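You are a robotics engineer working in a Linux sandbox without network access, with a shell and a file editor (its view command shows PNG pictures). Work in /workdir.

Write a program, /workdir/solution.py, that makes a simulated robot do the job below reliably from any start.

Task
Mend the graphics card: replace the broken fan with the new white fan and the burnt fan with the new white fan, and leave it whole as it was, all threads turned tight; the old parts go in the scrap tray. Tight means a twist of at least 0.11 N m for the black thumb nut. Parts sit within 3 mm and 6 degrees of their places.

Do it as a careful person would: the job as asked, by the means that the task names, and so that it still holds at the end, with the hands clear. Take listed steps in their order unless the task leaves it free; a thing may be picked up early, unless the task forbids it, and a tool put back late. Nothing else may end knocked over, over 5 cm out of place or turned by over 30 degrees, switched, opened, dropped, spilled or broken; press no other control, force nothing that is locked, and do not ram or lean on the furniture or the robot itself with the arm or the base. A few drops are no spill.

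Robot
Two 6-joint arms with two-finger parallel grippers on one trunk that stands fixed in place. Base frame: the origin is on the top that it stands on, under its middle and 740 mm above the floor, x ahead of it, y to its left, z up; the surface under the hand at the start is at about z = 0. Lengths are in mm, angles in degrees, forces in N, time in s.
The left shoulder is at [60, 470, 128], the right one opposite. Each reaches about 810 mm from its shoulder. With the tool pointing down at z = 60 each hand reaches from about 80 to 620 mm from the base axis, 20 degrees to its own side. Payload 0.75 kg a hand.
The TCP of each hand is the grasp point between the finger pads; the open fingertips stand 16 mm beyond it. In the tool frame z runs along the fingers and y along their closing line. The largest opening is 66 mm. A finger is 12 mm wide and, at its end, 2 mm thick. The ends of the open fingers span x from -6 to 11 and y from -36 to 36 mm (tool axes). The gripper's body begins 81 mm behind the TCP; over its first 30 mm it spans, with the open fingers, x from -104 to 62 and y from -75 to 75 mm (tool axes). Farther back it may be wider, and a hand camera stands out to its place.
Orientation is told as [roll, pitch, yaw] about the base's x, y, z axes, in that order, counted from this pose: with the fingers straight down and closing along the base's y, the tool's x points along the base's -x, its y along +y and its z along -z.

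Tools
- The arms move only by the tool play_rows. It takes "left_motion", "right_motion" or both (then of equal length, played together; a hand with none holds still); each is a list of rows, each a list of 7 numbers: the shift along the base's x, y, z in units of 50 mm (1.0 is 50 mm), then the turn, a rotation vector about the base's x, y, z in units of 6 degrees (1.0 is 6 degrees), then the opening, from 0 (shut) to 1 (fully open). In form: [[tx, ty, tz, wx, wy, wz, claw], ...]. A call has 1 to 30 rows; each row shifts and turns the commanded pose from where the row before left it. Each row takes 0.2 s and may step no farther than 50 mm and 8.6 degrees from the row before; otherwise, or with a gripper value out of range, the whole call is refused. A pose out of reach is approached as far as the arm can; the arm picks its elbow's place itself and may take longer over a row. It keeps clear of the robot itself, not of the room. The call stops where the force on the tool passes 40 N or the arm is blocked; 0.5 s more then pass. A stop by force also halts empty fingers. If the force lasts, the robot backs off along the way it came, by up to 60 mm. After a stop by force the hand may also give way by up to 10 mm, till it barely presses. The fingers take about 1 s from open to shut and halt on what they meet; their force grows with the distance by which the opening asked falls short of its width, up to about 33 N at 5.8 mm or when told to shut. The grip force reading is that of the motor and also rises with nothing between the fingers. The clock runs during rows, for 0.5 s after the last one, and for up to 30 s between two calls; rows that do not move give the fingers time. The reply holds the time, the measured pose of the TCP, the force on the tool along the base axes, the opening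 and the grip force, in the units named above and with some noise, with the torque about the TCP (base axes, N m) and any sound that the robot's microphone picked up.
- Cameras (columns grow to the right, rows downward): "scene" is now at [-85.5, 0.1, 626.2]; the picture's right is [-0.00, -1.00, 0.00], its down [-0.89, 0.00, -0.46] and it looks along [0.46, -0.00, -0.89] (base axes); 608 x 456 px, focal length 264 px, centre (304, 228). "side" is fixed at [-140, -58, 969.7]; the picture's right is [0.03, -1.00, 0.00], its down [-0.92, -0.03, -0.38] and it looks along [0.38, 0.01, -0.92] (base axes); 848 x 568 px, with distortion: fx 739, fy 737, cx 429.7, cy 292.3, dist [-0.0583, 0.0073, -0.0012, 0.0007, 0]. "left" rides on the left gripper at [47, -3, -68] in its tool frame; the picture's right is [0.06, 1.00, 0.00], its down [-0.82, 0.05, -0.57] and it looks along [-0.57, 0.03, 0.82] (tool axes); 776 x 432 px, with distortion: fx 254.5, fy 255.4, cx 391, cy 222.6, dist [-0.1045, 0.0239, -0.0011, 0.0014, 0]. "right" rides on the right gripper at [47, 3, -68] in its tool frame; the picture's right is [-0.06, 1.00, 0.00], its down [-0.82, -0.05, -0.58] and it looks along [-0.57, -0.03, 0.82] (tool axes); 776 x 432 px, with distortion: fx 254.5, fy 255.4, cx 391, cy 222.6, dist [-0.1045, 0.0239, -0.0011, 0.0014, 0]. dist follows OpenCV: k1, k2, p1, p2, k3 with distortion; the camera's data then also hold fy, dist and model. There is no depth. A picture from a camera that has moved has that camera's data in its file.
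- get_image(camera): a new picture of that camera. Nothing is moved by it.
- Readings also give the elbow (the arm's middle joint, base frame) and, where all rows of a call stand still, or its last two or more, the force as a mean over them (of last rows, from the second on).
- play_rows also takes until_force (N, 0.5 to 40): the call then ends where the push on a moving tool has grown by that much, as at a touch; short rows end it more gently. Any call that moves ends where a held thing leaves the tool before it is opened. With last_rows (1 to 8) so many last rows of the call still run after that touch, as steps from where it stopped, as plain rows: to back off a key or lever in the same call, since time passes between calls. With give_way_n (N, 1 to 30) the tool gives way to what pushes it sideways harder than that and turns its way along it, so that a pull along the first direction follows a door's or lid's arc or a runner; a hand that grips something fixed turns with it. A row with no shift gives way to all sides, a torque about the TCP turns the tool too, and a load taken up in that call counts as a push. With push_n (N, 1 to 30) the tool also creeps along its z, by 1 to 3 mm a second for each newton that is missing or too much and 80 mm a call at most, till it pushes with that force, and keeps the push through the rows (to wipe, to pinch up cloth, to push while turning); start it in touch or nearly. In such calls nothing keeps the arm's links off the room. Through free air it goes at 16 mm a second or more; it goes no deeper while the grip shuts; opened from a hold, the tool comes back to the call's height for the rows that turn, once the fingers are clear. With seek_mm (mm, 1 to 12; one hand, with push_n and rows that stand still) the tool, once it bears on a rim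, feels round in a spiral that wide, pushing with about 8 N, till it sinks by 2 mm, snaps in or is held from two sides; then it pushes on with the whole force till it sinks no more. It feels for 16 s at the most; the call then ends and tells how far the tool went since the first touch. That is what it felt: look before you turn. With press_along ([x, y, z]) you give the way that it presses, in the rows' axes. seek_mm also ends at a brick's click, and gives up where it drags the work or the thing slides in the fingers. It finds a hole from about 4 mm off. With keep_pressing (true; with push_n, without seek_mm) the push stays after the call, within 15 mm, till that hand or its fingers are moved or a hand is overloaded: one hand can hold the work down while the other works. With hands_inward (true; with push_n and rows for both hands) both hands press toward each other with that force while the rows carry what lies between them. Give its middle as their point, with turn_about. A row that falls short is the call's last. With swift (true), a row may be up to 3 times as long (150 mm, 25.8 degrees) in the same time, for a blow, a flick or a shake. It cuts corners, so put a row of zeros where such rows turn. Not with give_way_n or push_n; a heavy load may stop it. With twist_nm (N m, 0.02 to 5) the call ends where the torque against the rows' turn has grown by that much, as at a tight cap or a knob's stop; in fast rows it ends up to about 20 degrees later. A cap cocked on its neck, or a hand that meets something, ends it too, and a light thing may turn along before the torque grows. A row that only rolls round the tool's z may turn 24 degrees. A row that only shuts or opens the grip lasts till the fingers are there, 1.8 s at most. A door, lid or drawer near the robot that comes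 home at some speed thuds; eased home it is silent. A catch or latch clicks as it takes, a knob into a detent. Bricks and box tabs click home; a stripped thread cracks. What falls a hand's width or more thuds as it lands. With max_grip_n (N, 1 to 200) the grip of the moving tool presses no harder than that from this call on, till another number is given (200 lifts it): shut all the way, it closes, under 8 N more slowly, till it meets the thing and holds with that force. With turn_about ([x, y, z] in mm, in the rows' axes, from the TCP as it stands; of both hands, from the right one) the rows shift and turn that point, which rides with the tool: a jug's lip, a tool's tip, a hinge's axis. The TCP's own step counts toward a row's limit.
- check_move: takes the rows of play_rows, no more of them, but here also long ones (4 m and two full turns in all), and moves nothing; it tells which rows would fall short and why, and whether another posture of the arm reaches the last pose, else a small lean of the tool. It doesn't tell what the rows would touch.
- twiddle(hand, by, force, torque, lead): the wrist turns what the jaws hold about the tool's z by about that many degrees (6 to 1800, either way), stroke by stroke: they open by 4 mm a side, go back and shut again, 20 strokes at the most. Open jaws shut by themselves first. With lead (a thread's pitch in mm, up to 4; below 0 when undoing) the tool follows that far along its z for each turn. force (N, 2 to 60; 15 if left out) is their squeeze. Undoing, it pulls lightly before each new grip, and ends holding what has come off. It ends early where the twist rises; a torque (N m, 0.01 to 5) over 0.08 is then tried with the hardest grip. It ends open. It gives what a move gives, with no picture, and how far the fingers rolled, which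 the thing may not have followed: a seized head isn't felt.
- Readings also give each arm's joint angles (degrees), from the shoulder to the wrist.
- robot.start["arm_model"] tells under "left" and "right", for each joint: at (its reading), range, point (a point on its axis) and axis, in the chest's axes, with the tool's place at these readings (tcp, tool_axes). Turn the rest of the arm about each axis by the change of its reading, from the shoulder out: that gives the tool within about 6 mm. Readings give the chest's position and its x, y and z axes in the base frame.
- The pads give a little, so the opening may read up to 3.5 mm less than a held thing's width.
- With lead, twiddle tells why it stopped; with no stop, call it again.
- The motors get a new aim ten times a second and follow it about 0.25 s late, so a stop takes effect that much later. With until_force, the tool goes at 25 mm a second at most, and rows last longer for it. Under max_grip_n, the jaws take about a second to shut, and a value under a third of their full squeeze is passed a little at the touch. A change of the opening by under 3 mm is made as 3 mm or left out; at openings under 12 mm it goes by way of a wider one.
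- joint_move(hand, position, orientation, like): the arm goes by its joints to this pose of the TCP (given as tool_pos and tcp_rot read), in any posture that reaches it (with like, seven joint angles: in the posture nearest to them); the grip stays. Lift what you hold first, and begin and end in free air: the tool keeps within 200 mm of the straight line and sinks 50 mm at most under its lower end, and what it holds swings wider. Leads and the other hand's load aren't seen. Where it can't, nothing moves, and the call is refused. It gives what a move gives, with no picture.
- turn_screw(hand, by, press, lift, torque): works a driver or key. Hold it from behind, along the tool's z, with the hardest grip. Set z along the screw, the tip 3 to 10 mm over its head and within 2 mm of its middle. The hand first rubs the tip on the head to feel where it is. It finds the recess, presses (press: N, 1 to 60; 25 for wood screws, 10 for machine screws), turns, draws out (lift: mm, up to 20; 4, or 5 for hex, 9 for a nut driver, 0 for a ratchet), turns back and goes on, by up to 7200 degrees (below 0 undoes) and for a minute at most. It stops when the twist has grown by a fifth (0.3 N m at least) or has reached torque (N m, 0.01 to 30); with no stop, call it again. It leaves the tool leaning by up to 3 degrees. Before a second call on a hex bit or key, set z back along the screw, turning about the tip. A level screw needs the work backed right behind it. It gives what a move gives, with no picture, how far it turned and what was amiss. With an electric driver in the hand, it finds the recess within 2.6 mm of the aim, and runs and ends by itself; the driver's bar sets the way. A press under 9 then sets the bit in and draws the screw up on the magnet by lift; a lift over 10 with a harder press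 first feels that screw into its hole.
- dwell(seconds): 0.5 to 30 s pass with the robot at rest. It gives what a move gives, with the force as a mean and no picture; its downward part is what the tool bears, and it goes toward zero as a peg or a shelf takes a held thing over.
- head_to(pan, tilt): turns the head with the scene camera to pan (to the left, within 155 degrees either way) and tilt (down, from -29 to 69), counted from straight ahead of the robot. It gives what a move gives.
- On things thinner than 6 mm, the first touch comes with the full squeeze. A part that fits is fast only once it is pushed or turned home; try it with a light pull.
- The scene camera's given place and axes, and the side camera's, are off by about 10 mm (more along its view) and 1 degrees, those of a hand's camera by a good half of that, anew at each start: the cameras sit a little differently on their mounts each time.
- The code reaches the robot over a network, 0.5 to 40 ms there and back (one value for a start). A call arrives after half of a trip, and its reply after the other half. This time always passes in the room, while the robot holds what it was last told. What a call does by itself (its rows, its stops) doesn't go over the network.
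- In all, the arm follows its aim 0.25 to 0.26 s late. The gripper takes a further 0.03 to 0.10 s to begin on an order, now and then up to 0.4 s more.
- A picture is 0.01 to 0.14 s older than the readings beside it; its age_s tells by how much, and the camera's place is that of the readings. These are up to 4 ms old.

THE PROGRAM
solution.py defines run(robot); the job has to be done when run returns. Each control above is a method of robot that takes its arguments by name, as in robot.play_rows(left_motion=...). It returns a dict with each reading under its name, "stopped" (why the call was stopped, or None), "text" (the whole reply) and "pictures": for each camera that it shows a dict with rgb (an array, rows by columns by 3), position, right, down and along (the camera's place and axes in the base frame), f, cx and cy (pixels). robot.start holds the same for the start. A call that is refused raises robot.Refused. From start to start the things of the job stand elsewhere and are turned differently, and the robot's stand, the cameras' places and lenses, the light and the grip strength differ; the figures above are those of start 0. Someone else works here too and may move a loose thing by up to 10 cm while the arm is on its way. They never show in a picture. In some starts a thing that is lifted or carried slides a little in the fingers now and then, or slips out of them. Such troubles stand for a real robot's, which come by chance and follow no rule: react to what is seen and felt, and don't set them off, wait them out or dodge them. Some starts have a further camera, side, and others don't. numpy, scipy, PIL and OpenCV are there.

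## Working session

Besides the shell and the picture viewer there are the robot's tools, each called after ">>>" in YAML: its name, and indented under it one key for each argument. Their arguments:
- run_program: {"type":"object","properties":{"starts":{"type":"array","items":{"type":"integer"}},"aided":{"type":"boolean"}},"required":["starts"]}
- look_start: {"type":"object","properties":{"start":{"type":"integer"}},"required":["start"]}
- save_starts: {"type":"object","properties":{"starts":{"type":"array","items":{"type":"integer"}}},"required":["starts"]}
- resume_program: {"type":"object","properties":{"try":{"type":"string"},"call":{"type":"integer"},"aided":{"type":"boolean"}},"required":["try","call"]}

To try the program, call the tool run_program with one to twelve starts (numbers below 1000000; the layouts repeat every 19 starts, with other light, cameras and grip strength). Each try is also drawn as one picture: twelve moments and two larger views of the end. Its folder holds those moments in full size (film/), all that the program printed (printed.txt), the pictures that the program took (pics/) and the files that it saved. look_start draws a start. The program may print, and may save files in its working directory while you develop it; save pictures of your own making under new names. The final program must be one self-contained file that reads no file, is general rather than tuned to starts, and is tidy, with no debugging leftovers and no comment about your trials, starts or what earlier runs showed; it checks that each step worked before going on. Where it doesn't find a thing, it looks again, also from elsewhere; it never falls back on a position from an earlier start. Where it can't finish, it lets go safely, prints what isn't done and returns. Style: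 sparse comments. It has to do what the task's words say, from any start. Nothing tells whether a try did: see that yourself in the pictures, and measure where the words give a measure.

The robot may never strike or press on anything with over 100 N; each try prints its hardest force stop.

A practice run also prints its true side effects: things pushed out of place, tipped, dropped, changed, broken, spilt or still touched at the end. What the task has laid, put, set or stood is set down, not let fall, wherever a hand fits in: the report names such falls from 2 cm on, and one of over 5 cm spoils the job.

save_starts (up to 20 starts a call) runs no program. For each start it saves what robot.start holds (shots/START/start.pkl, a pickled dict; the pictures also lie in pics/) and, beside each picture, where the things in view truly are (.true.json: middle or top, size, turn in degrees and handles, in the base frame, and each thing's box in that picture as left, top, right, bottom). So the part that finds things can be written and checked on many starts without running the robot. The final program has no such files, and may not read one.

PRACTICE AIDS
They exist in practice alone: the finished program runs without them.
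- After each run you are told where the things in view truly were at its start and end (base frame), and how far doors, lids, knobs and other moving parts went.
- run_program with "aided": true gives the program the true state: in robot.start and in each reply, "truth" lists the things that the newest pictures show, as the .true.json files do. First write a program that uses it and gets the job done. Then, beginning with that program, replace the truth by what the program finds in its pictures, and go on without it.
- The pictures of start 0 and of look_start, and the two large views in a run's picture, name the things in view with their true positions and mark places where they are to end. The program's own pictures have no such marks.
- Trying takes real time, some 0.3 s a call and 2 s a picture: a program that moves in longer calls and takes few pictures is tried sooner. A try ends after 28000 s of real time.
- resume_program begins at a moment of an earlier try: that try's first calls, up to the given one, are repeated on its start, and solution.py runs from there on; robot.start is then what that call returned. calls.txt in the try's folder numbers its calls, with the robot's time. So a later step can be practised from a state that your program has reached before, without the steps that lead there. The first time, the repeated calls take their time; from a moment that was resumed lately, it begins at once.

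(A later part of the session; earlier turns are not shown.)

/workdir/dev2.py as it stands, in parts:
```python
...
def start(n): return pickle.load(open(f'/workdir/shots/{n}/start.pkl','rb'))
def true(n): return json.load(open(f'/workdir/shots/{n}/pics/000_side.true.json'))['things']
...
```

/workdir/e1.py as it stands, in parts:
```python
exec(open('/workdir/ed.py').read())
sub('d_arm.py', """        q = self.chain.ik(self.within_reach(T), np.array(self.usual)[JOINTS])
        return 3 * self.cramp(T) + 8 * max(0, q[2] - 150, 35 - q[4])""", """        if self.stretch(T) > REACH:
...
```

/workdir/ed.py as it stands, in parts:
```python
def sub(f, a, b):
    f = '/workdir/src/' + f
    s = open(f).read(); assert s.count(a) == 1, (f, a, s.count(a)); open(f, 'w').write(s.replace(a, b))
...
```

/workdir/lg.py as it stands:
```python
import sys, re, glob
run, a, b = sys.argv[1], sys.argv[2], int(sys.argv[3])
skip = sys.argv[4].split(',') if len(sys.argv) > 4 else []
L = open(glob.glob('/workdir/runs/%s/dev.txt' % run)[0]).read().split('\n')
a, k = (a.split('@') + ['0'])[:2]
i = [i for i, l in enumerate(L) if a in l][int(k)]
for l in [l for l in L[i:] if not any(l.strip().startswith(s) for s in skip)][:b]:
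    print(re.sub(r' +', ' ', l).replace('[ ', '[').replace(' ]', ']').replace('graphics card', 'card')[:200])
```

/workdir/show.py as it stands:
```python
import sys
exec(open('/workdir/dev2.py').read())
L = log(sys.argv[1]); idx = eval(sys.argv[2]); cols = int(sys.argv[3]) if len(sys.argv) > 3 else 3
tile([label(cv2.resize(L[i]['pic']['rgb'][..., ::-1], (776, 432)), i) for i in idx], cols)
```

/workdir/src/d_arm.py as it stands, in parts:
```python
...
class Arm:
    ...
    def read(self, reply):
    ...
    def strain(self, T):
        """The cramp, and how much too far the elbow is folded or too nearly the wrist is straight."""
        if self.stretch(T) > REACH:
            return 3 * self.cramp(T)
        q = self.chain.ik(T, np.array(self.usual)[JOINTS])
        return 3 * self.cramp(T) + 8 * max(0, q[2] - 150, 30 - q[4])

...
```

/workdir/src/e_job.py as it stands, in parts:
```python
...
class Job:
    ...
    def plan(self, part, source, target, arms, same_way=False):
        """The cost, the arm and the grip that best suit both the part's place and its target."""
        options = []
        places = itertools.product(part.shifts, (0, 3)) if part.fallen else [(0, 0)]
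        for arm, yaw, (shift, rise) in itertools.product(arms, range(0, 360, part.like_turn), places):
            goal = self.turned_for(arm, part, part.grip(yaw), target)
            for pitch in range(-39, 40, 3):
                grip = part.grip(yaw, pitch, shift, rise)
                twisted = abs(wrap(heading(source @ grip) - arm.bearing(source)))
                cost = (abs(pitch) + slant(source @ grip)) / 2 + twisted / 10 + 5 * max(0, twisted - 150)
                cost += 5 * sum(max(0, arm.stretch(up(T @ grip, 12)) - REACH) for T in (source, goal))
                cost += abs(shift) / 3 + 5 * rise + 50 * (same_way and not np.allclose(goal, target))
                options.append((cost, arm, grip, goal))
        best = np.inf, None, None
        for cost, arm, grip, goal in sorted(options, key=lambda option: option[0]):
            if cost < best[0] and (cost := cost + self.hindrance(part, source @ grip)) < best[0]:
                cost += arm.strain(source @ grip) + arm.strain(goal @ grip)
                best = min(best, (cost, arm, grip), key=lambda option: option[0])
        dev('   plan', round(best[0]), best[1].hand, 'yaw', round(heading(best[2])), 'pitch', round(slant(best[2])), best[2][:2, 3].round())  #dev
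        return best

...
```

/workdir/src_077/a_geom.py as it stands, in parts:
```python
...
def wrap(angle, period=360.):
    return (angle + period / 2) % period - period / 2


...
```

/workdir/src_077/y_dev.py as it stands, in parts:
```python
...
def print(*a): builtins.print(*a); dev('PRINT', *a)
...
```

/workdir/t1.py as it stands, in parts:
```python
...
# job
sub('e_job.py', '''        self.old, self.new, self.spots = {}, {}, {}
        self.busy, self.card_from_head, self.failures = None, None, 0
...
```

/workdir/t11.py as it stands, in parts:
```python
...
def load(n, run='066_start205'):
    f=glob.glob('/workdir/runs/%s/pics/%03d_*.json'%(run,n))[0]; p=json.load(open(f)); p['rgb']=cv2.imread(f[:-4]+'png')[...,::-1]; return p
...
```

```bash
cd /workdir && python3 show.py 080_start63 '[56,60,63,64]' 2; python3 lg.py 080_start63 'STEP fit_fan burnt@2' 30 call,over,settle,candidates | cut -c1-150
```

```text
STEP fit_fan burnt t 507.1
 NOT SEEN look #65 right new fan OVERTrue [(0.81, [4.0, -4.0, 12.0, 0.0]), (0.79, [-50.0, -3.0, 12.0, 42.0])] [(57, 0.53, 0.6), (48, 0.44, 0.9)]
 look #65 right new fan [(0.79, [0.0, -6.0, -0.0, -3.0])] [(40, 1.0, 0.6)] off [-0.1 -0.2 0. 2.5 -0.7 -2.] T [230. -118.9 50.1 -82.1 6.]
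 plan 6 right yaw 180 pitch 0 [-3. 0.]
 plan 6 right yaw 180 pitch 0 [-3. 0.]
 plan 6 right yaw 180 pitch 0 [-3. 0.]
 spot new fan right 27 [4. -216.] -80
 plan 6 right yaw 180 pitch 0 [-3. 0.]
 look #66 right new fan [(0.98, [1.0, 1.0, 0.0, 0.0])] [(40, 1.0, 0.4)] off [0. -0.2 -0. 2.4 -0.8 -2.] T [230.8 -118.4 50.1 -82. 6.1]
 inspect new fan [0] 34 0.85 [0.23 -0.04 -0.07 -0.09 0.04 0.51]
 put new fan [-1.36 1.01 -0.88 0.71 0.24 0.33]
 plan 0 right yaw 180 pitch 0 [-3. 0.]
 look #68 right card [(0.98, [2.0, -2.0, 0.0, 0.0])] [(90, 0.98, 0.2)] off [-0.3 -0.8 0.6 2.1 -1.1 -1.9] T [222. -62.6 0. -78. 0.]
 look #69 right card [(0.95, [0.0, 0.0, 0.0, 0.0])] [(100, 0.97, 0.1)] off [-0.2 -0.7 0.6 2.1 -1.3 -1.9] T [222.2 -61.9 0. -78.1 0.]
 look #70 right new fan [(0.98, [1.0, 1.0, 0.0, 0.0]), (0.5, [-39.0, 1.0, 0.0, 0.0])] [(40, 1.0, 0.5), (25, 0.62, 0.9)] off [-0.2 -0.7 0.4 2.1 -1.2 -1
 plan 0 right yaw 180 pitch 0 [-3. 0.]
 look #71 right new fan [(0.98, [1.0, 1.0, 0.0, 0.0])] [(40, 1.0, 0.4)] off [-0.2 -0.7 0.5 2.1 -1.2 -1.9] T [4. -214.9 -1. -80.1 0.1]
 inspect new fan [0] 35 0.88 [-0.59 -0.01 -0.62 0.09 -0.16 0.22]
 inspect new fan [0] 35 0.88 [0.02 0.01 -0.04 0.06 -0.04 0.04]
 look #74 right card [(0.93, [0.0, 0.0, 0.0, 0.0])] [(106, 0.98, 0.2)] off [-0.3 -0.7 0.6 2.2 -1.3 -1.9] T [221.9 -61.2 0. -78.2 0.]
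 NOT SEEN look #75 right new fan OVERTrue [(0.84, [2.0, 2.0, -0.0, 12.0]), (0.82, [-42.0, 0.0, 12.0, 0.0])] [(59, 0.55, 0.4), (46, 0.43, 0.3)]
 look #75 right new fan [(1.0, [0.0, 0.0, -0.0, 0.0])] [(40, 1.0, 0.5)] off [-0.3 -0.7 0.6 2.2 -1.3 -1.9] T [234. -117.9 47.6 -77.9 0.3]
 fan miss True [-0.11 0.14 -0.38 -0.23 -0.11 0.28]
STEP put_on_shroud t 574.5
 plan 1 right yaw 180 pitch 0 [-3. 0.]
 look #76 right card [(0.97, [0.0, 0.0, 0.0, 0.0])] [(111, 0.99, 0.1)] off [-0.3 -0.7 0.6 2.2 -1.2 -1.9] T [221.8 -62. 0. -78. 0.]
 look #77 right card [(0.9, [-0.0, 1.0, 0.0, 0.0])] [(109, 0.97, 0.1)] off [-0.2 -0.7 0.6 2.2 -1.2 -1.9] T [221.9 -62.1 0. -78. 0.]
 look #78 right shroud [(0.93, [2.0, 0.0, 0.0, 0.0])] [(152, 1.0, 0.2)] off [-0.2 -0.8 0.6 2.1 -1.4 -1.9] T [84.6 -192.2 0.1 -89.4 0.1]
 plan 1 right yaw 180 pitch 0 [-3. 0.]
 look #79 right shroud [(0.93, [0.0, 0.0, 0.0, 0.0])] [(152, 1.0, 0.1)] off [-0.1 -0.6 0.4 2.1 -1.3 -1.9] T [84.5 -192.1 0.3 -89.3 0.1]
```

View /workdir/v/a.png

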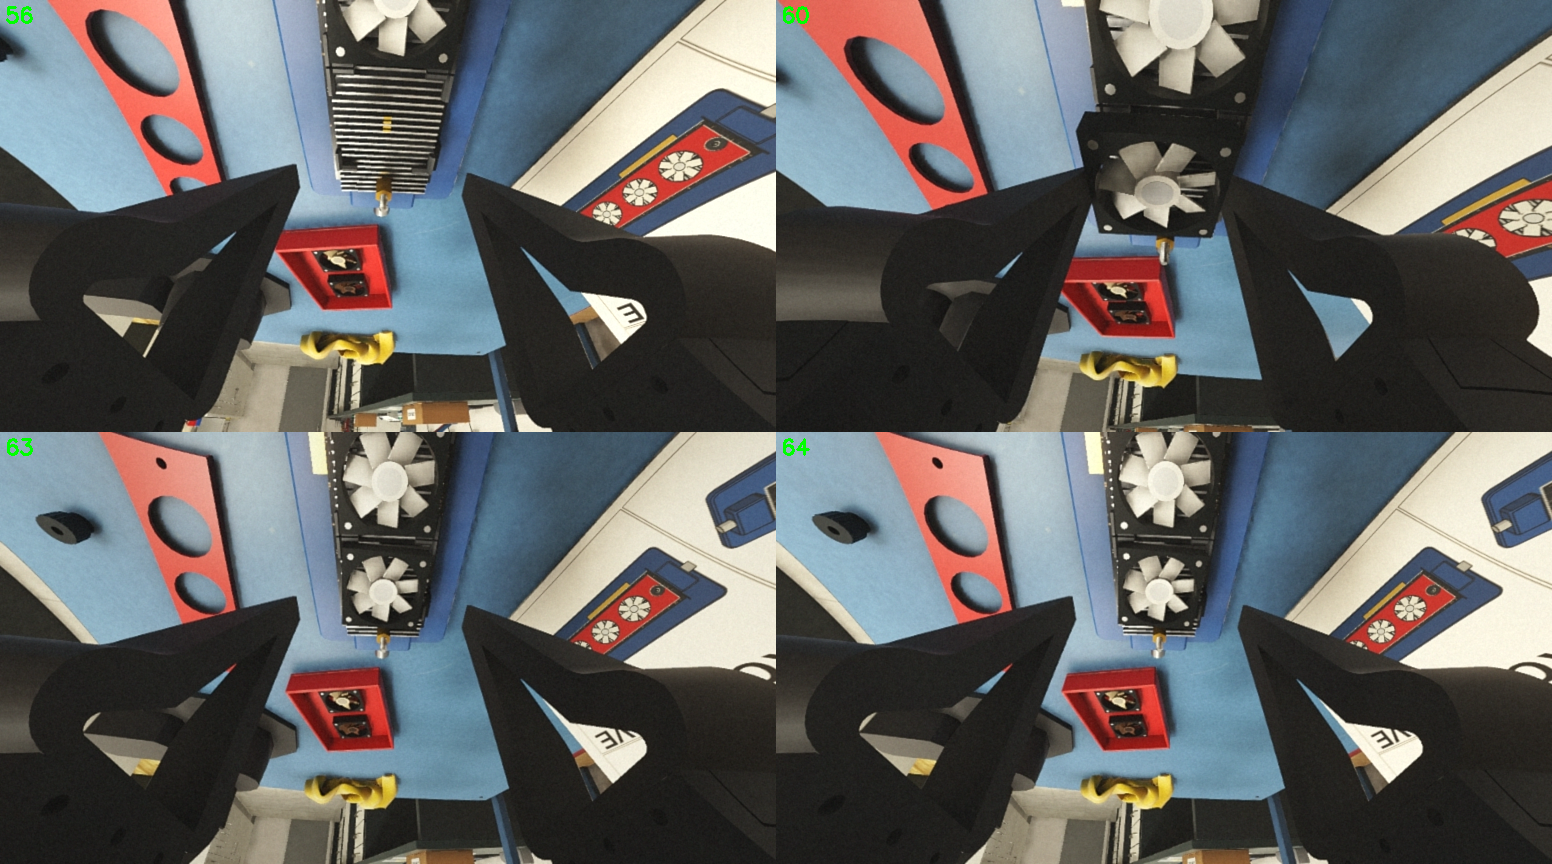

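```bash
cd /workdir && python3 - <<'EOF'
import pickle, json
s = pickle.load(open('shots/100/start.pkl','rb'))
print(s['arm_model']['left']['range'], s['arm_model']['right']['range'])
for t in json.load(open('shots/100/pics/000_side.true.json'))['things']:
    if 'fan' in t['name']: print(t); break
EOF
python3 lg.py 080_start67 'STEP fit_fan' 9 call,candidates | cut -c1-200; grep -h "put\b" runs/080_start67/dev.txt | head -3
```

```text
[[-175.0, 175.0], [-104.0, 70.0], [0.0, 0.0], [2.0, 178.0], [-175.0, 175.0], [-105.0, 126.0], [-175.0, 175.0]] [[-175.0, 175.0], [-104.0, 70.0], [0.0, 0.0], [2.0, 178.0], [-175.0, 175.0], [-105.0, 126.0], [-175.0, 175.0]]
{'name': 'white fan', 'centre': [194.0, 311.0, 10.0], 'size': [50.0, 50.0, 12.0], 'yaw': -96.0, 'tilt': 0, 'foot_top_z': [4.0, 16.0], 'box': [226, 384, 269, 428]}
STEP fit_fan broken t 322.0
 plan 7 left yaw 90 pitch 3 [0. 4.]
 look #39 left card [(0.99, [0.0, 0.0, 0.0, 0.0])] [(94, 0.98, 0.2)] off [-0.3 -0.5 0.5 3. 0.6 -0.8] T [162. 120.3 0. -103.7 0.]
 look #40 left card [(1.0, [0.0, 0.0, 0.0, 0.0])] [(95, 0.99, 0.2)] off [-0.3 -0.5 0.5 3. 0.7 -0.9] T [162.1 120.6 0. -103.8 0.]
 look #41 left new fan [(0.93, [8.0, 19.0, 0.0, 18.0]), (0.5, [22.0, -20.0, 0.0, 18.0])] [(40, 1.0, 0.5), (22, 0.55, 0.5)] off [-0.3 -0.5 0.6 2.9 0.7 -0.8] T [249. 423.5 4.5 -116.5 0.2]
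 look #42 left new fan [(1.0, [0.0, -1.0, 0.0, 0.0]), (0.49, [40.0, -18.0, 0.0, -3.0])] [(40, 1.0, 0.3), (20, 0.5, 0.6)] off [-0.3 -0.4 0.5 2.9 0.6 -0.9] T [249.8 423.8 4.7 -116.5 0.1]
 plan 51 left yaw 180 pitch 0 [-3. 0.]
 look #43 left new fan [(0.96, [0.0, 0.0, 0.0, 0.0])] [(36, 0.9, 0.3)] off [-0.3 -0.4 0.5 2.9 0.6 -0.9] T [249.9 424.1 4.9 153.5 0.]
 settle 1 [-0.3 0.18 -0.34 -0.12 0.37 -0.15]
   put thumb nut [-0.31 -1.52  0.05 -0.23  0.17 -0.46]
   put thumb nut [-0.93 -2.36  0.21 -0.27  0.07 -0.17]
   put shroud [ 0.23  0.6  -0.13  0.68 -0.   -0.23]
```

```bash
cd /workdir && cat > /tmp/e.py <<'EOF'
exec(open('/workdir/ed.py').read())
sub('e_job.py', "twisted / 10 + 5 * max(0, twisted - 150)", "twisted / 10 + 20 * max(0, twisted - 168)")
sub('d_arm.py', '''"""The cramp, and how much too far the elbow is folded or too nearly the wrist is straight."""''',
 '''"""The cramp, and how much too far the elbow is folded or the wrist straightened or twisted."""''')
sub('d_arm.py', "max(0, q[2] - 150, 30 - q[4])", "max(0, q[2] - 150, 30 - q[4], abs(wrap(q[5])) + abs(self.offsets[5]) - 167)")
EOF
python3 /tmp/e.py; python3 build.py
```

```text
(no output)
```

>>> run_program:
  starts: [86,162,181,73,74,75,76,77,78,79,80,81]
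  aided: true

```text
start 86: the program ran to its end; ended at 321 s after 423 calls; force stops 0; side effects: none; picture: runs/081_start86/film.png
truly, at the start (base frame, mm): clamped graphics card middle [170.0, 123.0, 36.0], turned -103.0 degrees; white fan middle [254.0, 428.0, 10.0], turned 154.0 degrees; white fan middle [170.0, 123.0, 54.0], turned -103.0 degrees; white fan middle [201.0, 365.0, 10.0], turned -120.0 degrees; red shroud middle [170.0, 123.0, 59.0], turned -103.0 degrees; black thumb nut middle [194.0, 219.0, 72.0], turned -103.0 degrees; black thumb nut middle [147.0, 27.0, 72.0], turned -103.0 degrees; broken fan middle [184.0, 179.0, 54.0], turned -103.0 degrees; burnt fan middle [157.0, 67.0, 54.0], turned -103.0 degrees; vga scrap top [234.0, -152.0, 4.0], turned -57.0 degrees; graphics card leaflet middle [465.0, 155.0, 133.0], turned -83.0 degrees; spares tray middle [222.0, 401.0, 6.0], turned -120.0 degrees; scrap tray middle [234.0, -152.0, 14.0], turned -57.0 degrees
truly, at the end (base frame, mm): clamped graphics card middle [550.0, -124.0, 36.0], turned 157.0 degrees; white fan middle [254.0, 428.0, 10.0], turned 154.0 degrees; white fan middle [550.0, -124.0, 54.0], turned 157.0 degrees; white fan middle [201.0, 365.0, 10.0], turned -120.0 degrees; red shroud middle [550.0, -124.0, 59.0], turned 157.0 degrees; black thumb nut middle [641.0, -162.0, 72.0], turned 158.0 degrees; black thumb nut middle [458.0, -86.0, 72.0], turned 155.0 degrees; broken fan middle [603.0, -146.0, 54.0], turned 157.0 degrees; burnt fan middle [496.0, -102.0, 54.0], turned 157.0 degrees; vga scrap top [232.0, -165.0, 4.0], turned -56.0 degrees; spares tray middle [222.0, 401.0, 6.0], turned -120.0 degrees; scrap tray middle [232.0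, -165.0, 14.0], turned -56.0 degrees; orange staff t-shirt middle [327.0, 797.0, 48.0], its own corners (two of the hem, then the upper outer ends) [[336.0, 703.0, 8.0], [308.0, 807.0, 6.0], [457.0, 717.0, 16.0], [268.0, 728.0, 5.0]], the middle of its top edge [360.0, 908.0, 8.0], 12% lying open; wash basket middle [350.0, 805.0, 35.0], turned -90.0 degrees
study_card: the graphics card is not to be seen
study_card: the graphics card is not to be seen
study_card: the graphics card is not to be seen
study_card: stopped in row 27 (right hand): the arm was blocked (hand on something outside); the commanded pose is now the measured one
study_card: stopped in row 6 (right hand): the arm was blocked (hand on something outside); the commanded pose is now the measured one
study_card: stopped in row 7 (right hand): the arm was blocked; the commanded pose is now the measured one
study_card: stopped in row 20 (right hand): the arm was blocked (hand on something outside); the commanded pose is now the measured one
study_card: the graphics card is not to be seen
Not done: find the bad fans; find room for the parts; take off the first thumb nut; take off the second thumb nut; take off the shroud; put the broken fan in the scrap tray; fit a new fan for the broken one; put the burnt fan in the scrap tray; fit a new fan for the burnt one; put the shroud back; screw the first thumb nut tight; screw the second thumb nut tight

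start 162: the program ran to its end; ended at 813 s after 659 calls; force stops 0; side effects: none; picture: runs/081_start162/film.png
truly, at the start (base frame, mm): clamped graphics card middle [170.0, 123.0, 36.0], turned -103.0 degrees; white fan middle [254.0, 428.0, 10.0], turned 154.0 degrees; white fan middle [170.0, 123.0, 54.0], turned -103.0 degrees; white fan middle [201.0, 365.0, 10.0], turned -120.0 degrees; red shroud middle [170.0, 123.0, 59.0], turned -103.0 degrees; black thumb nut middle [194.0, 219.0, 72.0], turned -103.0 degrees; black thumb nut middle [147.0, 27.0, 72.0], turned -103.0 degrees; broken fan middle [184.0, 179.0, 54.0], turned -103.0 degrees; burnt fan middle [157.0, 67.0, 54.0], turned -103.0 degrees; vga scrap top [234.0, -152.0, 4.0], turned -57.0 degrees; scrap tray middle [234.0, -152.0, 14.0], turned -57.0 degrees; spares tray middle [222.0, 401.0, 6.0], turned -120.0 degrees; graphics card leaflet middle [465.0, 155.0, 133.0], turned -83.0 degrees
truly, at the end (base frame, mm): clamped graphics card middle [170.0, 123.0, 36.0], turned -103.0 degrees; white fan middle [184.0, 179.0, 54.0], turned 76.0 degrees; white fan middle [170.0, 123.0, 54.0], turned -103.0 degrees; white fan middle [157.0, 66.0, 54.0], turned -104.0 degrees; red shroud middle [171.0, 122.0, 59.0], turned -104.0 degrees; black thumb nut middle [194.0, 219.0, 72.0], turned -78.0 degrees; black thumb nut middle [147.0, 27.0, 72.0], turned -65.0 degrees; broken fan middle [216.0, -123.0, 10.0], turned -57.0 degrees; burnt fan middle [255.0, -183.0, 10.0], turned -57.0 degrees; vga scrap top [234.0, -151.0, 4.0], turned -57.0 degrees; yellow cloth middle [293.0, -487.0, 18.0], its own corners [[178.0, -502.0, 2.0], [280.0, -482.0, 1.0], [345.0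, -409.0, 6.0], [255.0, -539.0, 2.0]], 22% lying open; spares tray middle [222.0, 401.0, 6.0], turned -120.0 degrees; graphics card leaflet middle [465.0, 155.0, 133.0], turned -83.0 degrees; scrap tray middle [234.0, -151.0, 14.0], turned -57.0 degrees; orange staff t-shirt middle [327.0, 797.0, 48.0], its own corners (two of the hem, then the upper outer ends) [[336.0, 703.0, 8.0], [308.0, 807.0, 6.0], [457.0, 717.0, 16.0], [268.0, 728.0, 5.0]], the middle of its top edge [360.0, 908.0, 8.0], 12% lying open; wash basket middle [350.0, 805.0, 35.0], turned -90.0 degrees
The graphics card is mended.

start 181: the program ran to its end; ended at 798 s after 645 calls; force stops 0; side effects: none; picture: runs/081_start181/film.png
truly, at the start (base frame, mm): clamped graphics card middle [170.0, 123.0, 36.0], turned -103.0 degrees; white fan middle [254.0, 428.0, 10.0], turned 154.0 degrees; white fan middle [170.0, 123.0, 54.0], turned -103.0 degrees; white fan middle [201.0, 365.0, 10.0], turned -120.0 degrees; red shroud middle [170.0, 123.0, 59.0], turned -103.0 degrees; black thumb nut middle [194.0, 219.0, 72.0], turned -103.0 degrees; black thumb nut middle [147.0, 27.0, 72.0], turned -103.0 degrees; broken fan middle [184.0, 179.0, 54.0], turned -103.0 degrees; burnt fan middle [157.0, 67.0, 54.0], turned -103.0 degrees; vga scrap top [234.0, -152.0, 4.0], turned -57.0 degrees; yellow cloth middle [293.0, -487.0, 18.0], its own corners [[178.0, -502.0, 2.0], [280.0, -482.0, 1.0], [345.0, -409.0, 6.0], [255.0, -539.0, 2.0]], 22% lying open; spares tray middle [222.0, 401.0, 6.0], turned -120.0 degrees; graphics card leaflet middle [465.0, 155.0, 133.0], turned -83.0 degrees; scrap tray middle [234.0, -152.0, 14.0], turned -57.0 degrees
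truly, at the end (base frame, mm): clamped graphics card middle [170.0, 123.0, 36.0], turned -103.0 degrees; white fan middle [184.0, 179.0, 54.0], turned 77.0 degrees; white fan middle [170.0, 123.0, 54.0], turned -103.0 degrees; white fan middle [157.0, 66.0, 54.0], turned -104.0 degrees; red shroud middle [170.0, 123.0, 59.0], turned -104.0 degrees; black thumb nut middle [193.0, 219.0, 72.0], turned -74.0 degrees; black thumb nut middle [147.0, 27.0, 72.0], turned -67.0 degrees; broken fan middle [210.0, -117.0, 10.0], turned -57.0 degrees; burnt fan middle [255.0, -184.0, 10.0], turned -57.0 degrees; vga scrap top [234.0, -153.0, 4.0], turned -57.0 degrees; yellow cloth middle [293.0, -487.0, 18.0], its own corners [[178.0, -502.0, 2.0], [280.0, -482.0, 1.0], [345.0, -409.0, 6.0], [255.0, -539.0, 2.0]], 22% lying open; spares tray middle [222.0, 401.0, 6.0], turned -120.0 degrees; graphics card leaflet middle [465.0, 155.0, 133.0], turned -83.0 degrees; scrap tray middle [234.0, -153.0, 14.0], turned -57.0 degrees; orange staff t-shirt middle [327.0, 797.0, 48.0], its own corners (two of the hem, then the upper outer ends) [[336.0, 703.0, 8.0], [308.0, 807.0, 6.0], [457.0, 717.0, 16.0], [268.0, 728.0, 5.0]], the middle of its top edge [360.0, 908.0, 8.0], 12% lying open; wash basket middle [350.0, 805.0, 35.0], turned -90.0 degrees
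The graphics card is mended.

start 73: the program ran to its end; ended at 790 s after 640 calls; force stops 0; side effects: none; picture: runs/081_start73/film.png
truly, at the start (base frame, mm): clamped graphics card middle [241.0, -88.0, 36.0], turned -88.0 degrees; white fan middle [252.0, 239.0, 10.0], turned -107.0 degrees; white fan middle [241.0, -88.0, 54.0], turned -88.0 degrees; white fan middle [227.0, 159.0, 10.0], turned -107.0 degrees; red shroud middle [241.0, -88.0, 59.0], turned -88.0 degrees; black thumb nut middle [238.0, 11.0, 72.0], turned -88.0 degrees; black thumb nut middle [244.0, -187.0, 72.0], turned -88.0 degrees; broken fan middle [239.0, -30.0, 54.0], turned -88.0 degrees; burnt fan middle [243.0, -146.0, 54.0], turned -88.0 degrees; vga scrap top [223.0, -379.0, 4.0], turned -67.0 degrees; orange staff t-shirt middle [327.0, 597.0, 48.0], its own corners (two of the hem, then the upper outer ends) [[336.0, 503.0, 8.0], [308.0, 607.0, 6.0], [457.0, 517.0, 16.0], [268.0, 528.0, 5.0]], the middle of its top edge [360.0, 708.0, 8.0], 12% lying open; wash basket middle [350.0, 605.0, 35.0], turned -90.0 degrees; scrap tray middle [223.0, -379.0, 14.0], turned -67.0 degrees; yellow cloth middle [293.0, -687.0, 18.0], its own corners [[178.0, -702.0, 2.0], [280.0, -682.0, 1.0], [345.0, -609.0, 6.0], [255.0, -739.0, 2.0]], 22% lying open; graphics card leaflet middle [478.0, -69.0, 133.0], turned -89.0 degrees; spares tray middle [239.0, 199.0, 6.0], turned -107.0 degrees
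truly, at the end (base frame, mm): clamped graphics card middle [241.0, -88.0, 36.0], turned -88.0 degrees; white fan middle [239.0, -30.0, 54.0], turned -88.0 degrees; white fan middle [241.0, -88.0, 54.0], turned -88.0 degrees; white fan middle [243.0, -146.0, 54.0], turned -88.0 degrees; red shroud middle [241.0, -88.0, 59.0], turned -88.0 degrees; black thumb nut middle [238.0, 11.0, 72.0], turned -72.0 degrees; black thumb nut middle [244.0, -187.0, 72.0], turned 16.0 degrees; broken fan middle [210.0, -338.0, 10.0], turned -66.0 degrees; burnt fan middle [236.0, -414.0, 10.0], turned 114.0 degrees; vga scrap top [223.0, -379.0, 4.0], turned -67.0 degrees; scrap tray middle [223.0, -379.0, 14.0], turned -67.0 degrees; orange staff t-shirt middle [327.0, 597.0, 48.0], its own corners (two of the hem, then the upper outer ends) [[336.0, 503.0, 8.0], [308.0, 607.0, 6.0], [457.0, 517.0, 16.0], [268.0, 528.0, 5.0]], the middle of its top edge [360.0, 708.0, 8.0], 12% lying open; wash basket middle [350.0, 605.0, 35.0], turned -90.0 degrees; yellow cloth middle [293.0, -687.0, 18.0], its own corners [[178.0, -702.0, 2.0], [280.0, -682.0, 1.0], [345.0, -609.0, 6.0], [255.0, -739.0, 2.0]], 22% lying open; spares tray middle [239.0, 199.0, 6.0], turned -107.0 degrees; graphics card leaflet middle [478.0, -69.0, 133.0], turned -89.0 degrees
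The graphics card is mended.

start 74: the program ran to its end; ended at 810 s after 663 calls; force stops 0; side effects: none; picture: runs/081_start74/film.png
truly, at the start (base frame, mm): clamped graphics card middle [217.0, 50.0, 36.0], turned -82.0 degrees; white fan middle [221.0, 365.0, 10.0], turned -115.0 degrees; white fan middle [217.0, 50.0, 54.0], turned -82.0 degrees; white fan middle [185.0, 289.0, 10.0], turned -115.0 degrees; red shroud middle [217.0, 50.0, 59.0], turned -82.0 degrees; black thumb nut middle [204.0, 148.0, 72.0], turned -82.0 degrees; black thumb nut middle [230.0, -48.0, 72.0], turned -82.0 degrees; broken fan middle [209.0, 107.0, 54.0], turned -82.0 degrees; burnt fan middle [225.0, -8.0, 54.0], turned -82.0 degrees; vga scrap top [203.0, -251.0, 4.0], turned -105.0 degrees; graphics card leaflet middle [430.0, 58.0, 133.0], turned -91.0 degrees; scrap tray middle [203.0, -251.0, 14.0], turned -105.0 degrees; spares tray middle [203.0, 327.0, 6.0], turned -115.0 degrees
truly, at the end (base frame, mm): clamped graphics card middle [217.0, 50.0, 36.0], turned -82.0 degrees; white fan middle [209.0, 107.0, 54.0], turned -82.0 degrees; white fan middle [217.0, 50.0, 54.0], turned -82.0 degrees; white fan middle [225.0, -8.0, 54.0], turned -82.0 degrees; red shroud middle [217.0, 49.0, 59.0], turned -83.0 degrees; black thumb nut middle [204.0, 148.0, 72.0], turned -22.0 degrees; black thumb nut middle [230.0, -48.0, 72.0], turned 23.0 degrees; broken fan middle [214.0, -211.0, 10.0], turned -106.0 degrees; burnt fan middle [196.0, -287.0, 10.0], turned -105.0 degrees; vga scrap top [203.0, -251.0, 4.0], turned -105.0 degrees; yellow cloth middle [293.0, -587.0, 18.0], its own corners [[178.0, -602.0, 2.0], [280.0, -582.0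, 1.0], [345.0, -509.0, 6.0], [255.0, -639.0, 2.0]], 22% lying open; spares tray middle [203.0, 327.0, 6.0], turned -115.0 degrees; scrap tray middle [203.0, -251.0, 14.0], turned -105.0 degrees; orange staff t-shirt middle [327.0, 697.0, 48.0], its own corners (two of the hem, then the upper outer ends) [[336.0, 603.0, 8.0], [308.0, 707.0, 6.0], [457.0, 617.0, 16.0], [268.0, 628.0, 5.0]], the middle of its top edge [360.0, 808.0, 8.0], 12% lying open; wash basket middle [350.0, 705.0, 35.0], turned -90.0 degrees; graphics card leaflet middle [430.0, 58.0, 133.0], turned -91.0 degrees
The graphics card is mended.

start 75: the program ran to its end; ended at 944 s after 740 calls; force stops 0; side effects: none; picture: runs/081_start75/film.png
truly, at the start (base frame, mm): clamped graphics card middle [269.0, -95.0, 36.0], turned -92.0 degrees; white fan middle [187.0, 279.0, 10.0], turned -92.0 degrees; white fan middle [269.0, -95.0, 54.0], turned -92.0 degrees; white fan middle [184.0, 195.0, 10.0], turned -92.0 degrees; red shroud middle [269.0, -95.0, 59.0], turned -92.0 degrees; black thumb nut middle [273.0, 4.0, 72.0], turned -92.0 degrees; black thumb nut middle [265.0, -194.0, 72.0], turned -92.0 degrees; broken fan middle [272.0, -37.0, 54.0], turned -92.0 degrees; burnt fan middle [267.0, -153.0, 54.0], turned -92.0 degrees; vga scrap top [235.0, -373.0, 4.0], turned -66.0 degrees; orange staff t-shirt middle [327.0, 597.0, 48.0], its own corners (two of the hem, then the upper outer ends) [[336.0, 503.0, 8.0], [308.0, 607.0, 6.0], [457.0, 517.0, 16.0], [268.0, 528.0, 5.0]], the middle of its top edge [360.0, 708.0, 8.0], 12% lying open; wash basket middle [350.0, 605.0, 35.0], turned -90.0 degrees; scrap tray middle [235.0, -373.0, 14.0], turned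 -66.0 degrees; spares tray middle [186.0, 237.0, 6.0], turned -92.0 degrees; graphics card leaflet middle [488.0, -105.0, 133.0], turned -82.0 degrees
truly, at the end (base frame, mm): clamped graphics card middle [269.0, -95.0, 36.0], turned -93.0 degrees; white fan middle [272.0, -37.0, 54.0], turned -92.0 degrees; white fan middle [269.0, -95.0, 54.0], turned -93.0 degrees; white fan middle [267.0, -153.0, 54.0], turned -93.0 degrees; red shroud middle [269.0, -94.0, 59.0], turned -92.0 degrees; black thumb nut middle [273.0, 4.0, 72.0], turned 56.0 degrees; black thumb nut middle [265.0, -194.0, 72.0], turned 10.0 degrees; broken fan middle [220.0, -339.0, 10.0], turned -66.0 degrees; burnt fan middle [250.0, -408.0, 10.0], turned 24.0 degrees; vga scrap top [235.0, -373.0, 4.0], turned -66.0 degrees; orange staff t-shirt middle [327.0, 597.0, 48.0], its own corners (two of the hem, then the upper outer ends) [[336.0, 503.0, 8.0], [308.0, 607.0, 6.0], [457.0, 517.0, 16.0], [268.0, 528.0, 5.0]], the middle of its top edge [360.0, 708.0, 8.0], 12% lying open; scrap tray middle [235.0, -373.0, 14.0], turned -66.0 degrees; wash basket middle [350.0, 605.0, 35.0], turned -90.0 degrees; yellow cloth middle [293.0, -687.0, 18.0], its own corners [[178.0, -702.0, 2.0], [280.0, -682.0, 1.0], [345.0, -609.0, 6.0], [255.0, -739.0, 2.0]], 22% lying open; spares tray middle [180.0, 239.0, 6.0], turned -95.0 degrees; graphics card leaflet middle [488.0, -105.0, 133.0], turned -82.0 degrees
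scrap_fan: the burnt fan slipped out of the fingers
put_on_nut: the thumb nut sat askew in the fingers
put_on_nut: the thumb nut sat askew in the fingers
The graphics card is mended.

start 76: the program ran to its end; ended at 818 s after 657 calls; force stops 0; side effects: none; picture: runs/081_start76/film.png
truly, at the start (base frame, mm): clamped graphics card middle [241.0, -37.0, 36.0], turned -85.0 degrees; white fan middle [219.0, 310.0, 10.0], turned -85.0 degrees; white fan middle [241.0, -37.0, 54.0], turned -85.0 degrees; white fan middle [239.0, 243.0, 10.0], turned -173.0 degrees; red shroud middle [241.0, -37.0, 59.0], turned -85.0 degrees; black thumb nut middle [232.0, 62.0, 72.0], turned -85.0 degrees; black thumb nut middle [250.0, -135.0, 72.0], turned -85.0 degrees; broken fan middle [236.0, 21.0, 54.0], turned -85.0 degrees; burnt fan middle [246.0, -95.0, 54.0], turned -85.0 degrees; vga scrap top [248.0, -337.0, 4.0], turned -79.0 degrees; graphics card leaflet middle [475.0, -76.0, 133.0], turned -89.0 degrees; scrap tray middle [248.0, -337.0, 14.0], turned -79.0 degrees; spares tray middle [223.0, 268.0, 6.0], turned -85.0 degrees
truly, at the end (base frame, mm): clamped graphics card middle [241.0, -37.0, 36.0], turned -85.0 degrees; white fan middle [236.0, 21.0, 54.0], turned -85.0 degrees; white fan middle [241.0, -37.0, 54.0], turned -85.0 degrees; white fan middle [246.0, -95.0, 54.0], turned -85.0 degrees; red shroud middle [241.0, -36.0, 59.0], turned -85.0 degrees; black thumb nut middle [232.0, 62.0, 72.0], turned -58.0 degrees; black thumb nut middle [250.0, -135.0, 72.0], turned 17.0 degrees; broken fan middle [243.0, -301.0, 10.0], turned -80.0 degrees; burnt fan middle [256.0, -376.0, 10.0], turned -80.0 degrees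; vga scrap top [248.0, -337.0, 4.0], turned -79.0 degrees; orange staff t-shirt middle [327.0, 597.0, 48.0], its own corners (two of the hem, then the upper outer ends) [[336.0, 503.0, 8.0], [308.0, 607.0, 6.0], [457.0, 517.0, 16.0], [268.0, 528.0, 5.0]], the middle of its top edge [360.0, 708.0, 8.0], 12% lying open; scrap tray middle [248.0, -337.0, 14.0], turned -79.0 degrees; wash basket middle [350.0, 605.0, 35.0], turned -90.0 degrees; spares tray middle [223.0, 268.0, 6.0], turned -84.0 degrees; yellow cloth middle [293.0, -687.0, 18.0], its own corners [[178.0, -702.0, 2.0], [280.0, -682.0, 1.0], [345.0, -609.0, 6.0], [255.0, -739.0, 2.0]], 22% lying open; graphics card leaflet middle [475.0, -76.0, 133.0], turned -89.0 degrees
The graphics card is mended.

start 77: the program ran to its end; ended at 892 s after 714 calls; force stops 0; side effects: none; picture: runs/081_start77/film.png
truly, at the start (base frame, mm): clamped graphics card middle [255.0, 57.0, 36.0], turned -89.0 degrees; white fan middle [224.0, 405.0, 10.0], turned -110.0 degrees; white fan middle [255.0, 57.0, 54.0], turned -89.0 degrees; white fan middle [195.0, 326.0, 10.0], turned -110.0 degrees; red shroud middle [255.0, 57.0, 59.0], turned -89.0 degrees; black thumb nut middle [254.0, 156.0, 72.0], turned -89.0 degrees; black thumb nut middle [256.0, -42.0, 72.0], turned -89.0 degrees; broken fan middle [255.0, 115.0, 54.0], turned -89.0 degrees; burnt fan middle [256.0, -1.0, 54.0], turned -89.0 degrees; vga scrap top [244.0, -255.0, 4.0], turned -79.0 degrees; graphics card leaflet middle [488.0, 120.0, 133.0], turned -76.0 degrees; scrap tray middle [244.0, -255.0, 14.0], turned -79.0 degrees; spares tray middle [209.0, 365.0, 6.0], turned -110.0 degrees
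truly, at the end (base frame, mm): clamped graphics card middle [255.0, 56.0, 36.0], turned -90.0 degrees; white fan middle [255.0, 114.0, 54.0], turned -90.0 degrees; white fan middle [255.0, 56.0, 54.0], turned -90.0 degrees; white fan middle [255.0, -2.0, 54.0], turned -90.0 degrees; red shroud middle [255.0, 57.0, 59.0], turned -90.0 degrees; black thumb nut middle [254.0, 155.0, 72.0], turned -67.0 degrees; black thumb nut middle [255.0, -43.0, 72.0], turned -26.0 degrees; broken fan middle [238.0, -215.0, 10.0], turned -79.0 degrees; burnt fan middle [250.0, -292.0, 10.0], turned -79.0 degrees; vga scrap top [244.0, -255.0, 4.0], turned -79.0 degrees; yellow cloth middle [293.0, -587.0, 18.0], its own corners [[178.0, -602.0, 2.0], [280.0, -582.0, 1.0], [345.0, -509.0, 6.0], [255.0, -639.0, 2.0]], 22% lying open; spares tray middle [209.0, 365.0, 6.0], turned -110.0 degrees; scrap tray middle [244.0, -255.0, 14.0], turned -79.0 degrees; orange staff t-shirt middle [327.0, 697.0, 48.0], its own corners (two of the hem, then the upper outer ends) [[336.0, 603.0, 8.0], [308.0, 707.0, 6.0], [457.0, 617.0, 16.0], [268.0, 628.0, 5.0]], the middle of its top edge [360.0, 808.0, 8.0], 12% lying open; wash basket middle [350.0, 705.0, 35.0], turned -90.0 degrees; graphics card leaflet middle [488.0, 120.0, 133.0], turned -76.0 degrees
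put_on_shroud: the shroud slipped out of the fingers
put_on_shroud: the shroud slipped out of the fingers
The graphics card is mended.

start 78: the program ran to its end; ended at 892 s after 722 calls; force stops 0; side effects: none; picture: runs/081_start78/film.png
truly, at the start (base frame, mm): clamped graphics card middle [220.0, 34.0, 36.0], turned -108.0 degrees; white fan middle [249.0, 402.0, 10.0], turned -119.0 degrees; white fan middle [220.0, 34.0, 54.0], turned -108.0 degrees; white fan middle [209.0, 328.0, 10.0], turned -119.0 degrees; red shroud middle [220.0, 34.0, 59.0], turned -108.0 degrees; black thumb nut middle [250.0, 128.0, 72.0], turned -108.0 degrees; black thumb nut middle [189.0, -61.0, 72.0], turned -108.0 degrees; broken fan middle [237.0, 89.0, 54.0], turned -108.0 degrees; burnt fan middle [202.0, -22.0, 54.0], turned -108.0 degrees; vga scrap top [249.0, -243.0, 4.0], turned -74.0 degrees; graphics card leaflet middle [476.0, 109.0, 133.0], turned -82.0 degrees; scrap tray middle [249.0, -243.0, 14.0], turned -74.0 degrees; spares tray middle [229.0, 365.0, 6.0], turned -119.0 degrees; yellow cloth middle [293.0, -587.0, 18.0], its own corners [[178.0, -602.0, 2.0], [280.0, -582.0, 1.0], [345.0, -509.0, 6.0], [255.0, -639.0, 2.0]], 22% lying open
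truly, at the end (base frame, mm): clamped graphics card middle [219.0, 34.0, 36.0], turned -108.0 degrees; white fan middle [237.0, 89.0, 54.0], turned -108.0 degrees; white fan middle [219.0, 34.0, 54.0], turned -108.0 degrees; white fan middle [202.0, -22.0, 54.0], turned -108.0 degrees; red shroud middle [219.0, 33.0, 59.0], turned -108.0 degrees; black thumb nut middle [249.0, 128.0, 72.0], turned -88.0 degrees; black thumb nut middle [189.0, -60.0, 72.0], turned -24.0 degrees; broken fan middle [237.0, -206.0, 10.0], turned -74.0 degrees; burnt fan middle [261.0, -277.0, 10.0], turned -73.0 degrees; vga scrap top [249.0, -243.0, 4.0], turned -74.0 degrees; spares tray middle [229.0, 365.0, 6.0], turned -119.0 degrees; yellow cloth middle [293.0, -587.0, 18.0], its own corners [[178.0, -602.0, 2.0], [280.0, -582.0, 1.0], [345.0, -509.0, 6.0], [255.0, -639.0, 2.0]], 22% lying open; scrap tray middle [249.0, -243.0, 14.0], turned -74.0 degrees; orange staff t-shirt middle [327.0, 697.0, 48.0], its own corners (two of the hem, then the upper outer ends) [[336.0, 603.0, 8.0], [308.0, 707.0, 6.0], [457.0, 617.0, 16.0], [268.0, 628.0, 5.0]], the middle of its top edge [360.0, 808.0, 8.0], 12% lying open; wash basket middle [350.0, 705.0, 35.0], turned -90.0 degrees; graphics card leaflet middle [476.0, 109.0, 133.0], turned -82.0 degrees
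put_on_nut: the thumb nut is not to be seen
The graphics card is mended.

start 79: the program ran to its end; ended at 792 s after 641 calls; force stops 0; side effects: none; picture: runs/081_start79/film.png
truly, at the start (base frame, mm): clamped graphics card middle [221.0, 21.0, 36.0], turned -110.0 degrees; white fan middle [224.0, 326.0, 10.0], turned -98.0 degrees; white fan middle [221.0, 21.0, 54.0], turned -110.0 degrees; white fan middle [211.0, 243.0, 10.0], turned -98.0 degrees; red shroud middle [221.0, 21.0, 59.0], turned -110.0 degrees; black thumb nut middle [255.0, 115.0, 72.0], turned -110.0 degrees; black thumb nut middle [188.0, -72.0, 72.0], turned -110.0 degrees; broken fan middle [241.0, 76.0, 54.0], turned -110.0 degrees; burnt fan middle [202.0, -33.0, 54.0], turned -110.0 degrees; vga scrap top [251.0, -284.0, 4.0], turned -80.0 degrees; graphics card leaflet middle [461.0, 130.0, 133.0], turned -86.0 degrees; scrap tray middle [251.0, -284.0, 14.0], turned -80.0 degrees; spares tray middle [218.0, 285.0, 6.0], turned -98.0 degrees
truly, at the end (base frame, mm): clamped graphics card middle [221.0, 21.0, 36.0], turned -110.0 degrees; white fan middle [241.0, 76.0, 54.0], turned -110.0 degrees; white fan middle [221.0, 21.0, 54.0], turned -110.0 degrees; white fan middle [202.0, -34.0, 54.0], turned -110.0 degrees; red shroud middle [221.0, 21.0, 59.0], turned -110.0 degrees; black thumb nut middle [254.0, 115.0, 72.0], turned -99.0 degrees; black thumb nut middle [188.0, -72.0, 72.0], turned -21.0 degrees; broken fan middle [245.0, -248.0, 10.0], turned -80.0 degrees; burnt fan middle [258.0, -322.0, 10.0], turned -80.0 degrees; vga scrap top [251.0, -284.0, 4.0], turned -80.0 degrees; yellow cloth middle [293.0, -587.0, 18.0],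 its own corners [[178.0, -602.0, 2.0], [280.0, -582.0, 1.0], [345.0, -509.0, 6.0], [255.0, -639.0, 2.0]], 22% lying open; scrap tray middle [251.0, -284.0, 14.0], turned -80.0 degrees; spares tray middle [218.0, 285.0, 6.0], turned -98.0 degrees; orange staff t-shirt middle [327.0, 697.0, 48.0], its own corners (two of the hem, then the upper outer ends) [[336.0, 603.0, 8.0], [308.0, 707.0, 6.0], [457.0, 617.0, 16.0], [268.0, 628.0, 5.0]], the middle of its top edge [360.0, 808.0, 8.0], 12% lying open; wash basket middle [350.0, 705.0, 35.0], turned -90.0 degrees; graphics card leaflet middle [461.0, 130.0, 133.0], turned -86.0 degrees
The graphics card is mended.

start 80: the program ran to its end; ended at 1184 s after 1004 calls; force stops 0; side effects: none; picture: runs/081_start80/film.png
truly, at the start (base frame, mm): clamped graphics card middle [138.0, -31.0, 36.0], turned -90.0 degrees; white fan middle [212.0, 361.0, 10.0], turned -95.0 degrees; white fan middle [138.0, -31.0, 54.0], turned -90.0 degrees; white fan middle [205.0, 277.0, 10.0], turned -95.0 degrees; red shroud middle [138.0, -31.0, 59.0], turned -90.0 degrees; black thumb nut middle [137.0, 68.0, 72.0], turned -90.0 degrees; black thumb nut middle [138.0, -130.0, 72.0], turned -90.0 degrees; broken fan middle [137.0, 27.0, 54.0], turned -90.0 degrees; burnt fan middle [138.0, -89.0, 54.0], turned -90.0 degrees; vga scrap top [207.0, -299.0, 4.0], turned -108.0 degrees; orange staff t-shirt middle [327.0, 647.0, 48.0], its own corners (two of the hem, then the upper outer ends) [[336.0, 553.0, 8.0], [308.0, 657.0, 6.0], [457.0, 567.0, 16.0], [268.0, 578.0, 5.0]], the middle of its top edge [360.0, 758.0, 8.0], 12% lying open; wash basket middle [350.0, 655.0, 35.0], turned -90.0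 degrees; yellow cloth middle [293.0, -637.0, 18.0], its own corners [[178.0, -652.0, 2.0], [280.0, -632.0, 1.0], [345.0, -559.0, 6.0], [255.0, -689.0, 2.0]], 22% lying open; scrap tray middle [207.0, -299.0, 14.0], turned -108.0 degrees; spares tray middle [209.0, 319.0, 6.0], turned -95.0 degrees; graphics card leaflet middle [400.0, 112.0, 133.0], turned -85.0 degrees
truly, at the end (base frame, mm): clamped graphics card middle [137.0, -31.0, 36.0], turned -90.0 degrees; white fan middle [137.0, 27.0, 54.0], turned -90.0 degrees; white fan middle [137.0, -31.0, 54.0], turned -90.0 degrees; white fan middle [138.0, -89.0, 54.0], turned -90.0 degrees; red shroud middle [138.0, -30.0, 59.0], turned -90.0 degrees; black thumb nut middle [137.0, 68.0, 72.0], turned -58.0 degrees; black thumb nut middle [138.0, -130.0, 72.0], turned 10.0 degrees; broken fan middle [220.0, -260.0, 10.0], turned -108.0 degrees; burnt fan middle [194.0, -336.0, 10.0], turned -108.0 degrees; vga scrap top [207.0, -298.0, 4.0], turned -108.0 degrees; orange staff t-shirt middle [327.0, 647.0, 48.0], its own corners (two of the hem, then the upper outer ends) [[336.0, 553.0, 8.0], [308.0, 657.0, 6.0], [457.0, 567.0, 16.0], [268.0, 578.0, 5.0]], the middle of its top edge [360.0, 758.0, 8.0], 12% lying open; spares tray middle [209.0, 319.0, 6.0], turned -95.0 degrees; scrap tray middle [207.0, -298.0, 14.0], turned -108.0 degrees; yellow cloth middle [293.0, -637.0, 18.0], its own corners [[178.0, -652.0, 2.0], [280.0, -632.0, 1.0], [345.0, -559.0, 6.0], [255.0, -689.0, 2.0]], 22% lying open; wash basket middle [350.0, 655.0, 35.0], turned -90.0 degrees; graphics card leaflet middle [400.0, 112.0, 133.0], turned -85.0 degrees
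put_on_shroud: the shroud slipped out of the fingers
put_on_nut: the thumb nut does not take the thread
The graphics card is mended.

start 81: the program ran to its end; ended at 755 s after 604 calls; force stops 0; side effects: none; picture: runs/081_start81/film.png
truly, at the start (base frame, mm): clamped graphics card middle [158.0, -24.0, 36.0], turned -96.0 degrees; white fan middle [194.0, 311.0, 10.0], turned -96.0 degrees; white fan middle [158.0, -24.0, 54.0], turned -96.0 degrees; white fan middle [203.0, 227.0, 10.0], turned 165.0 degrees; red shroud middle [158.0, -24.0, 59.0], turned -96.0 degrees; black thumb nut middle [168.0, 75.0, 72.0], turned -96.0 degrees; black thumb nut middle [148.0, -122.0, 72.0], turned -96.0 degrees; broken fan middle [164.0, 34.0, 54.0], turned -96.0 degrees; burnt fan middle [152.0, -82.0, 54.0], turned -96.0 degrees; vga scrap top [192.0, -297.0, 4.0], turned -113.0 degrees; graphics card leaflet middle [427.0, 120.0, 133.0], turned -108.0 degrees; scrap tray middle [192.0, -297.0, 14.0], turned -113.0 degrees; spares tray middle [190.0, 269.0, 6.0], turned -96.0 degrees; yellow cloth middle [293.0, -637.0, 18.0], its own corners [[178.0, -652.0, 2.0], [280.0, -632.0, 1.0], [345.0, -559.0, 6.0], [255.0, -689.0, 2.0]], 22% lying open
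truly, at the end (base frame, mm): clamped graphics card middle [158.0, -24.0, 36.0], turned -96.0 degrees; white fan middle [164.0, 33.0, 54.0], turned -96.0 degrees; white fan middle [158.0, -24.0, 54.0], turned -96.0 degrees; white fan middle [152.0, -82.0, 54.0], turned -96.0 degrees; red shroud middle [158.0, -23.0, 59.0], turned -96.0 degrees; black thumb nut middle [168.0, 75.0, 72.0], turned -31.0 degrees; black thumb nut middle [148.0, -122.0, 72.0], turned -4.0 degrees; broken fan middle [208.0, -260.0, 10.0], turned -113.0 degrees; burnt fan middle [175.0, -334.0, 10.0], turned -113.0 degrees; vga scrap top [192.0, -297.0, 4.0], turned -113.0 degrees; orange staff t-shirt middle [327.0, 647.0, 48.0], its own corners (two of the hem, then the upper outer ends) [[336.0, 553.0, 8.0], [308.0, 657.0, 6.0], [457.0, 567.0, 16.0], [268.0, 578.0, 5.0]], the middle of its top edge [360.0, 758.0, 8.0], 12% lying open; scrap tray middle [192.0, -297.0, 14.0], turned -113.0 degrees; yellow cloth middle [293.0, -637.0, 18.0], its own corners [[178.0, -652.0, 2.0], [280.0, -632.0, 1.0], [345.0, -559.0, 6.0], [255.0, -689.0, 2.0]], 22% lying open; wash basket middle [350.0, 655.0, 35.0], turned -90.0 degrees; spares tray middle [190.0, 269.0, 6.0], turned -96.0 degrees; graphics card leaflet middle [427.0, 120.0, 133.0], turned -108.0 degrees
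The graphics card is mended.
```

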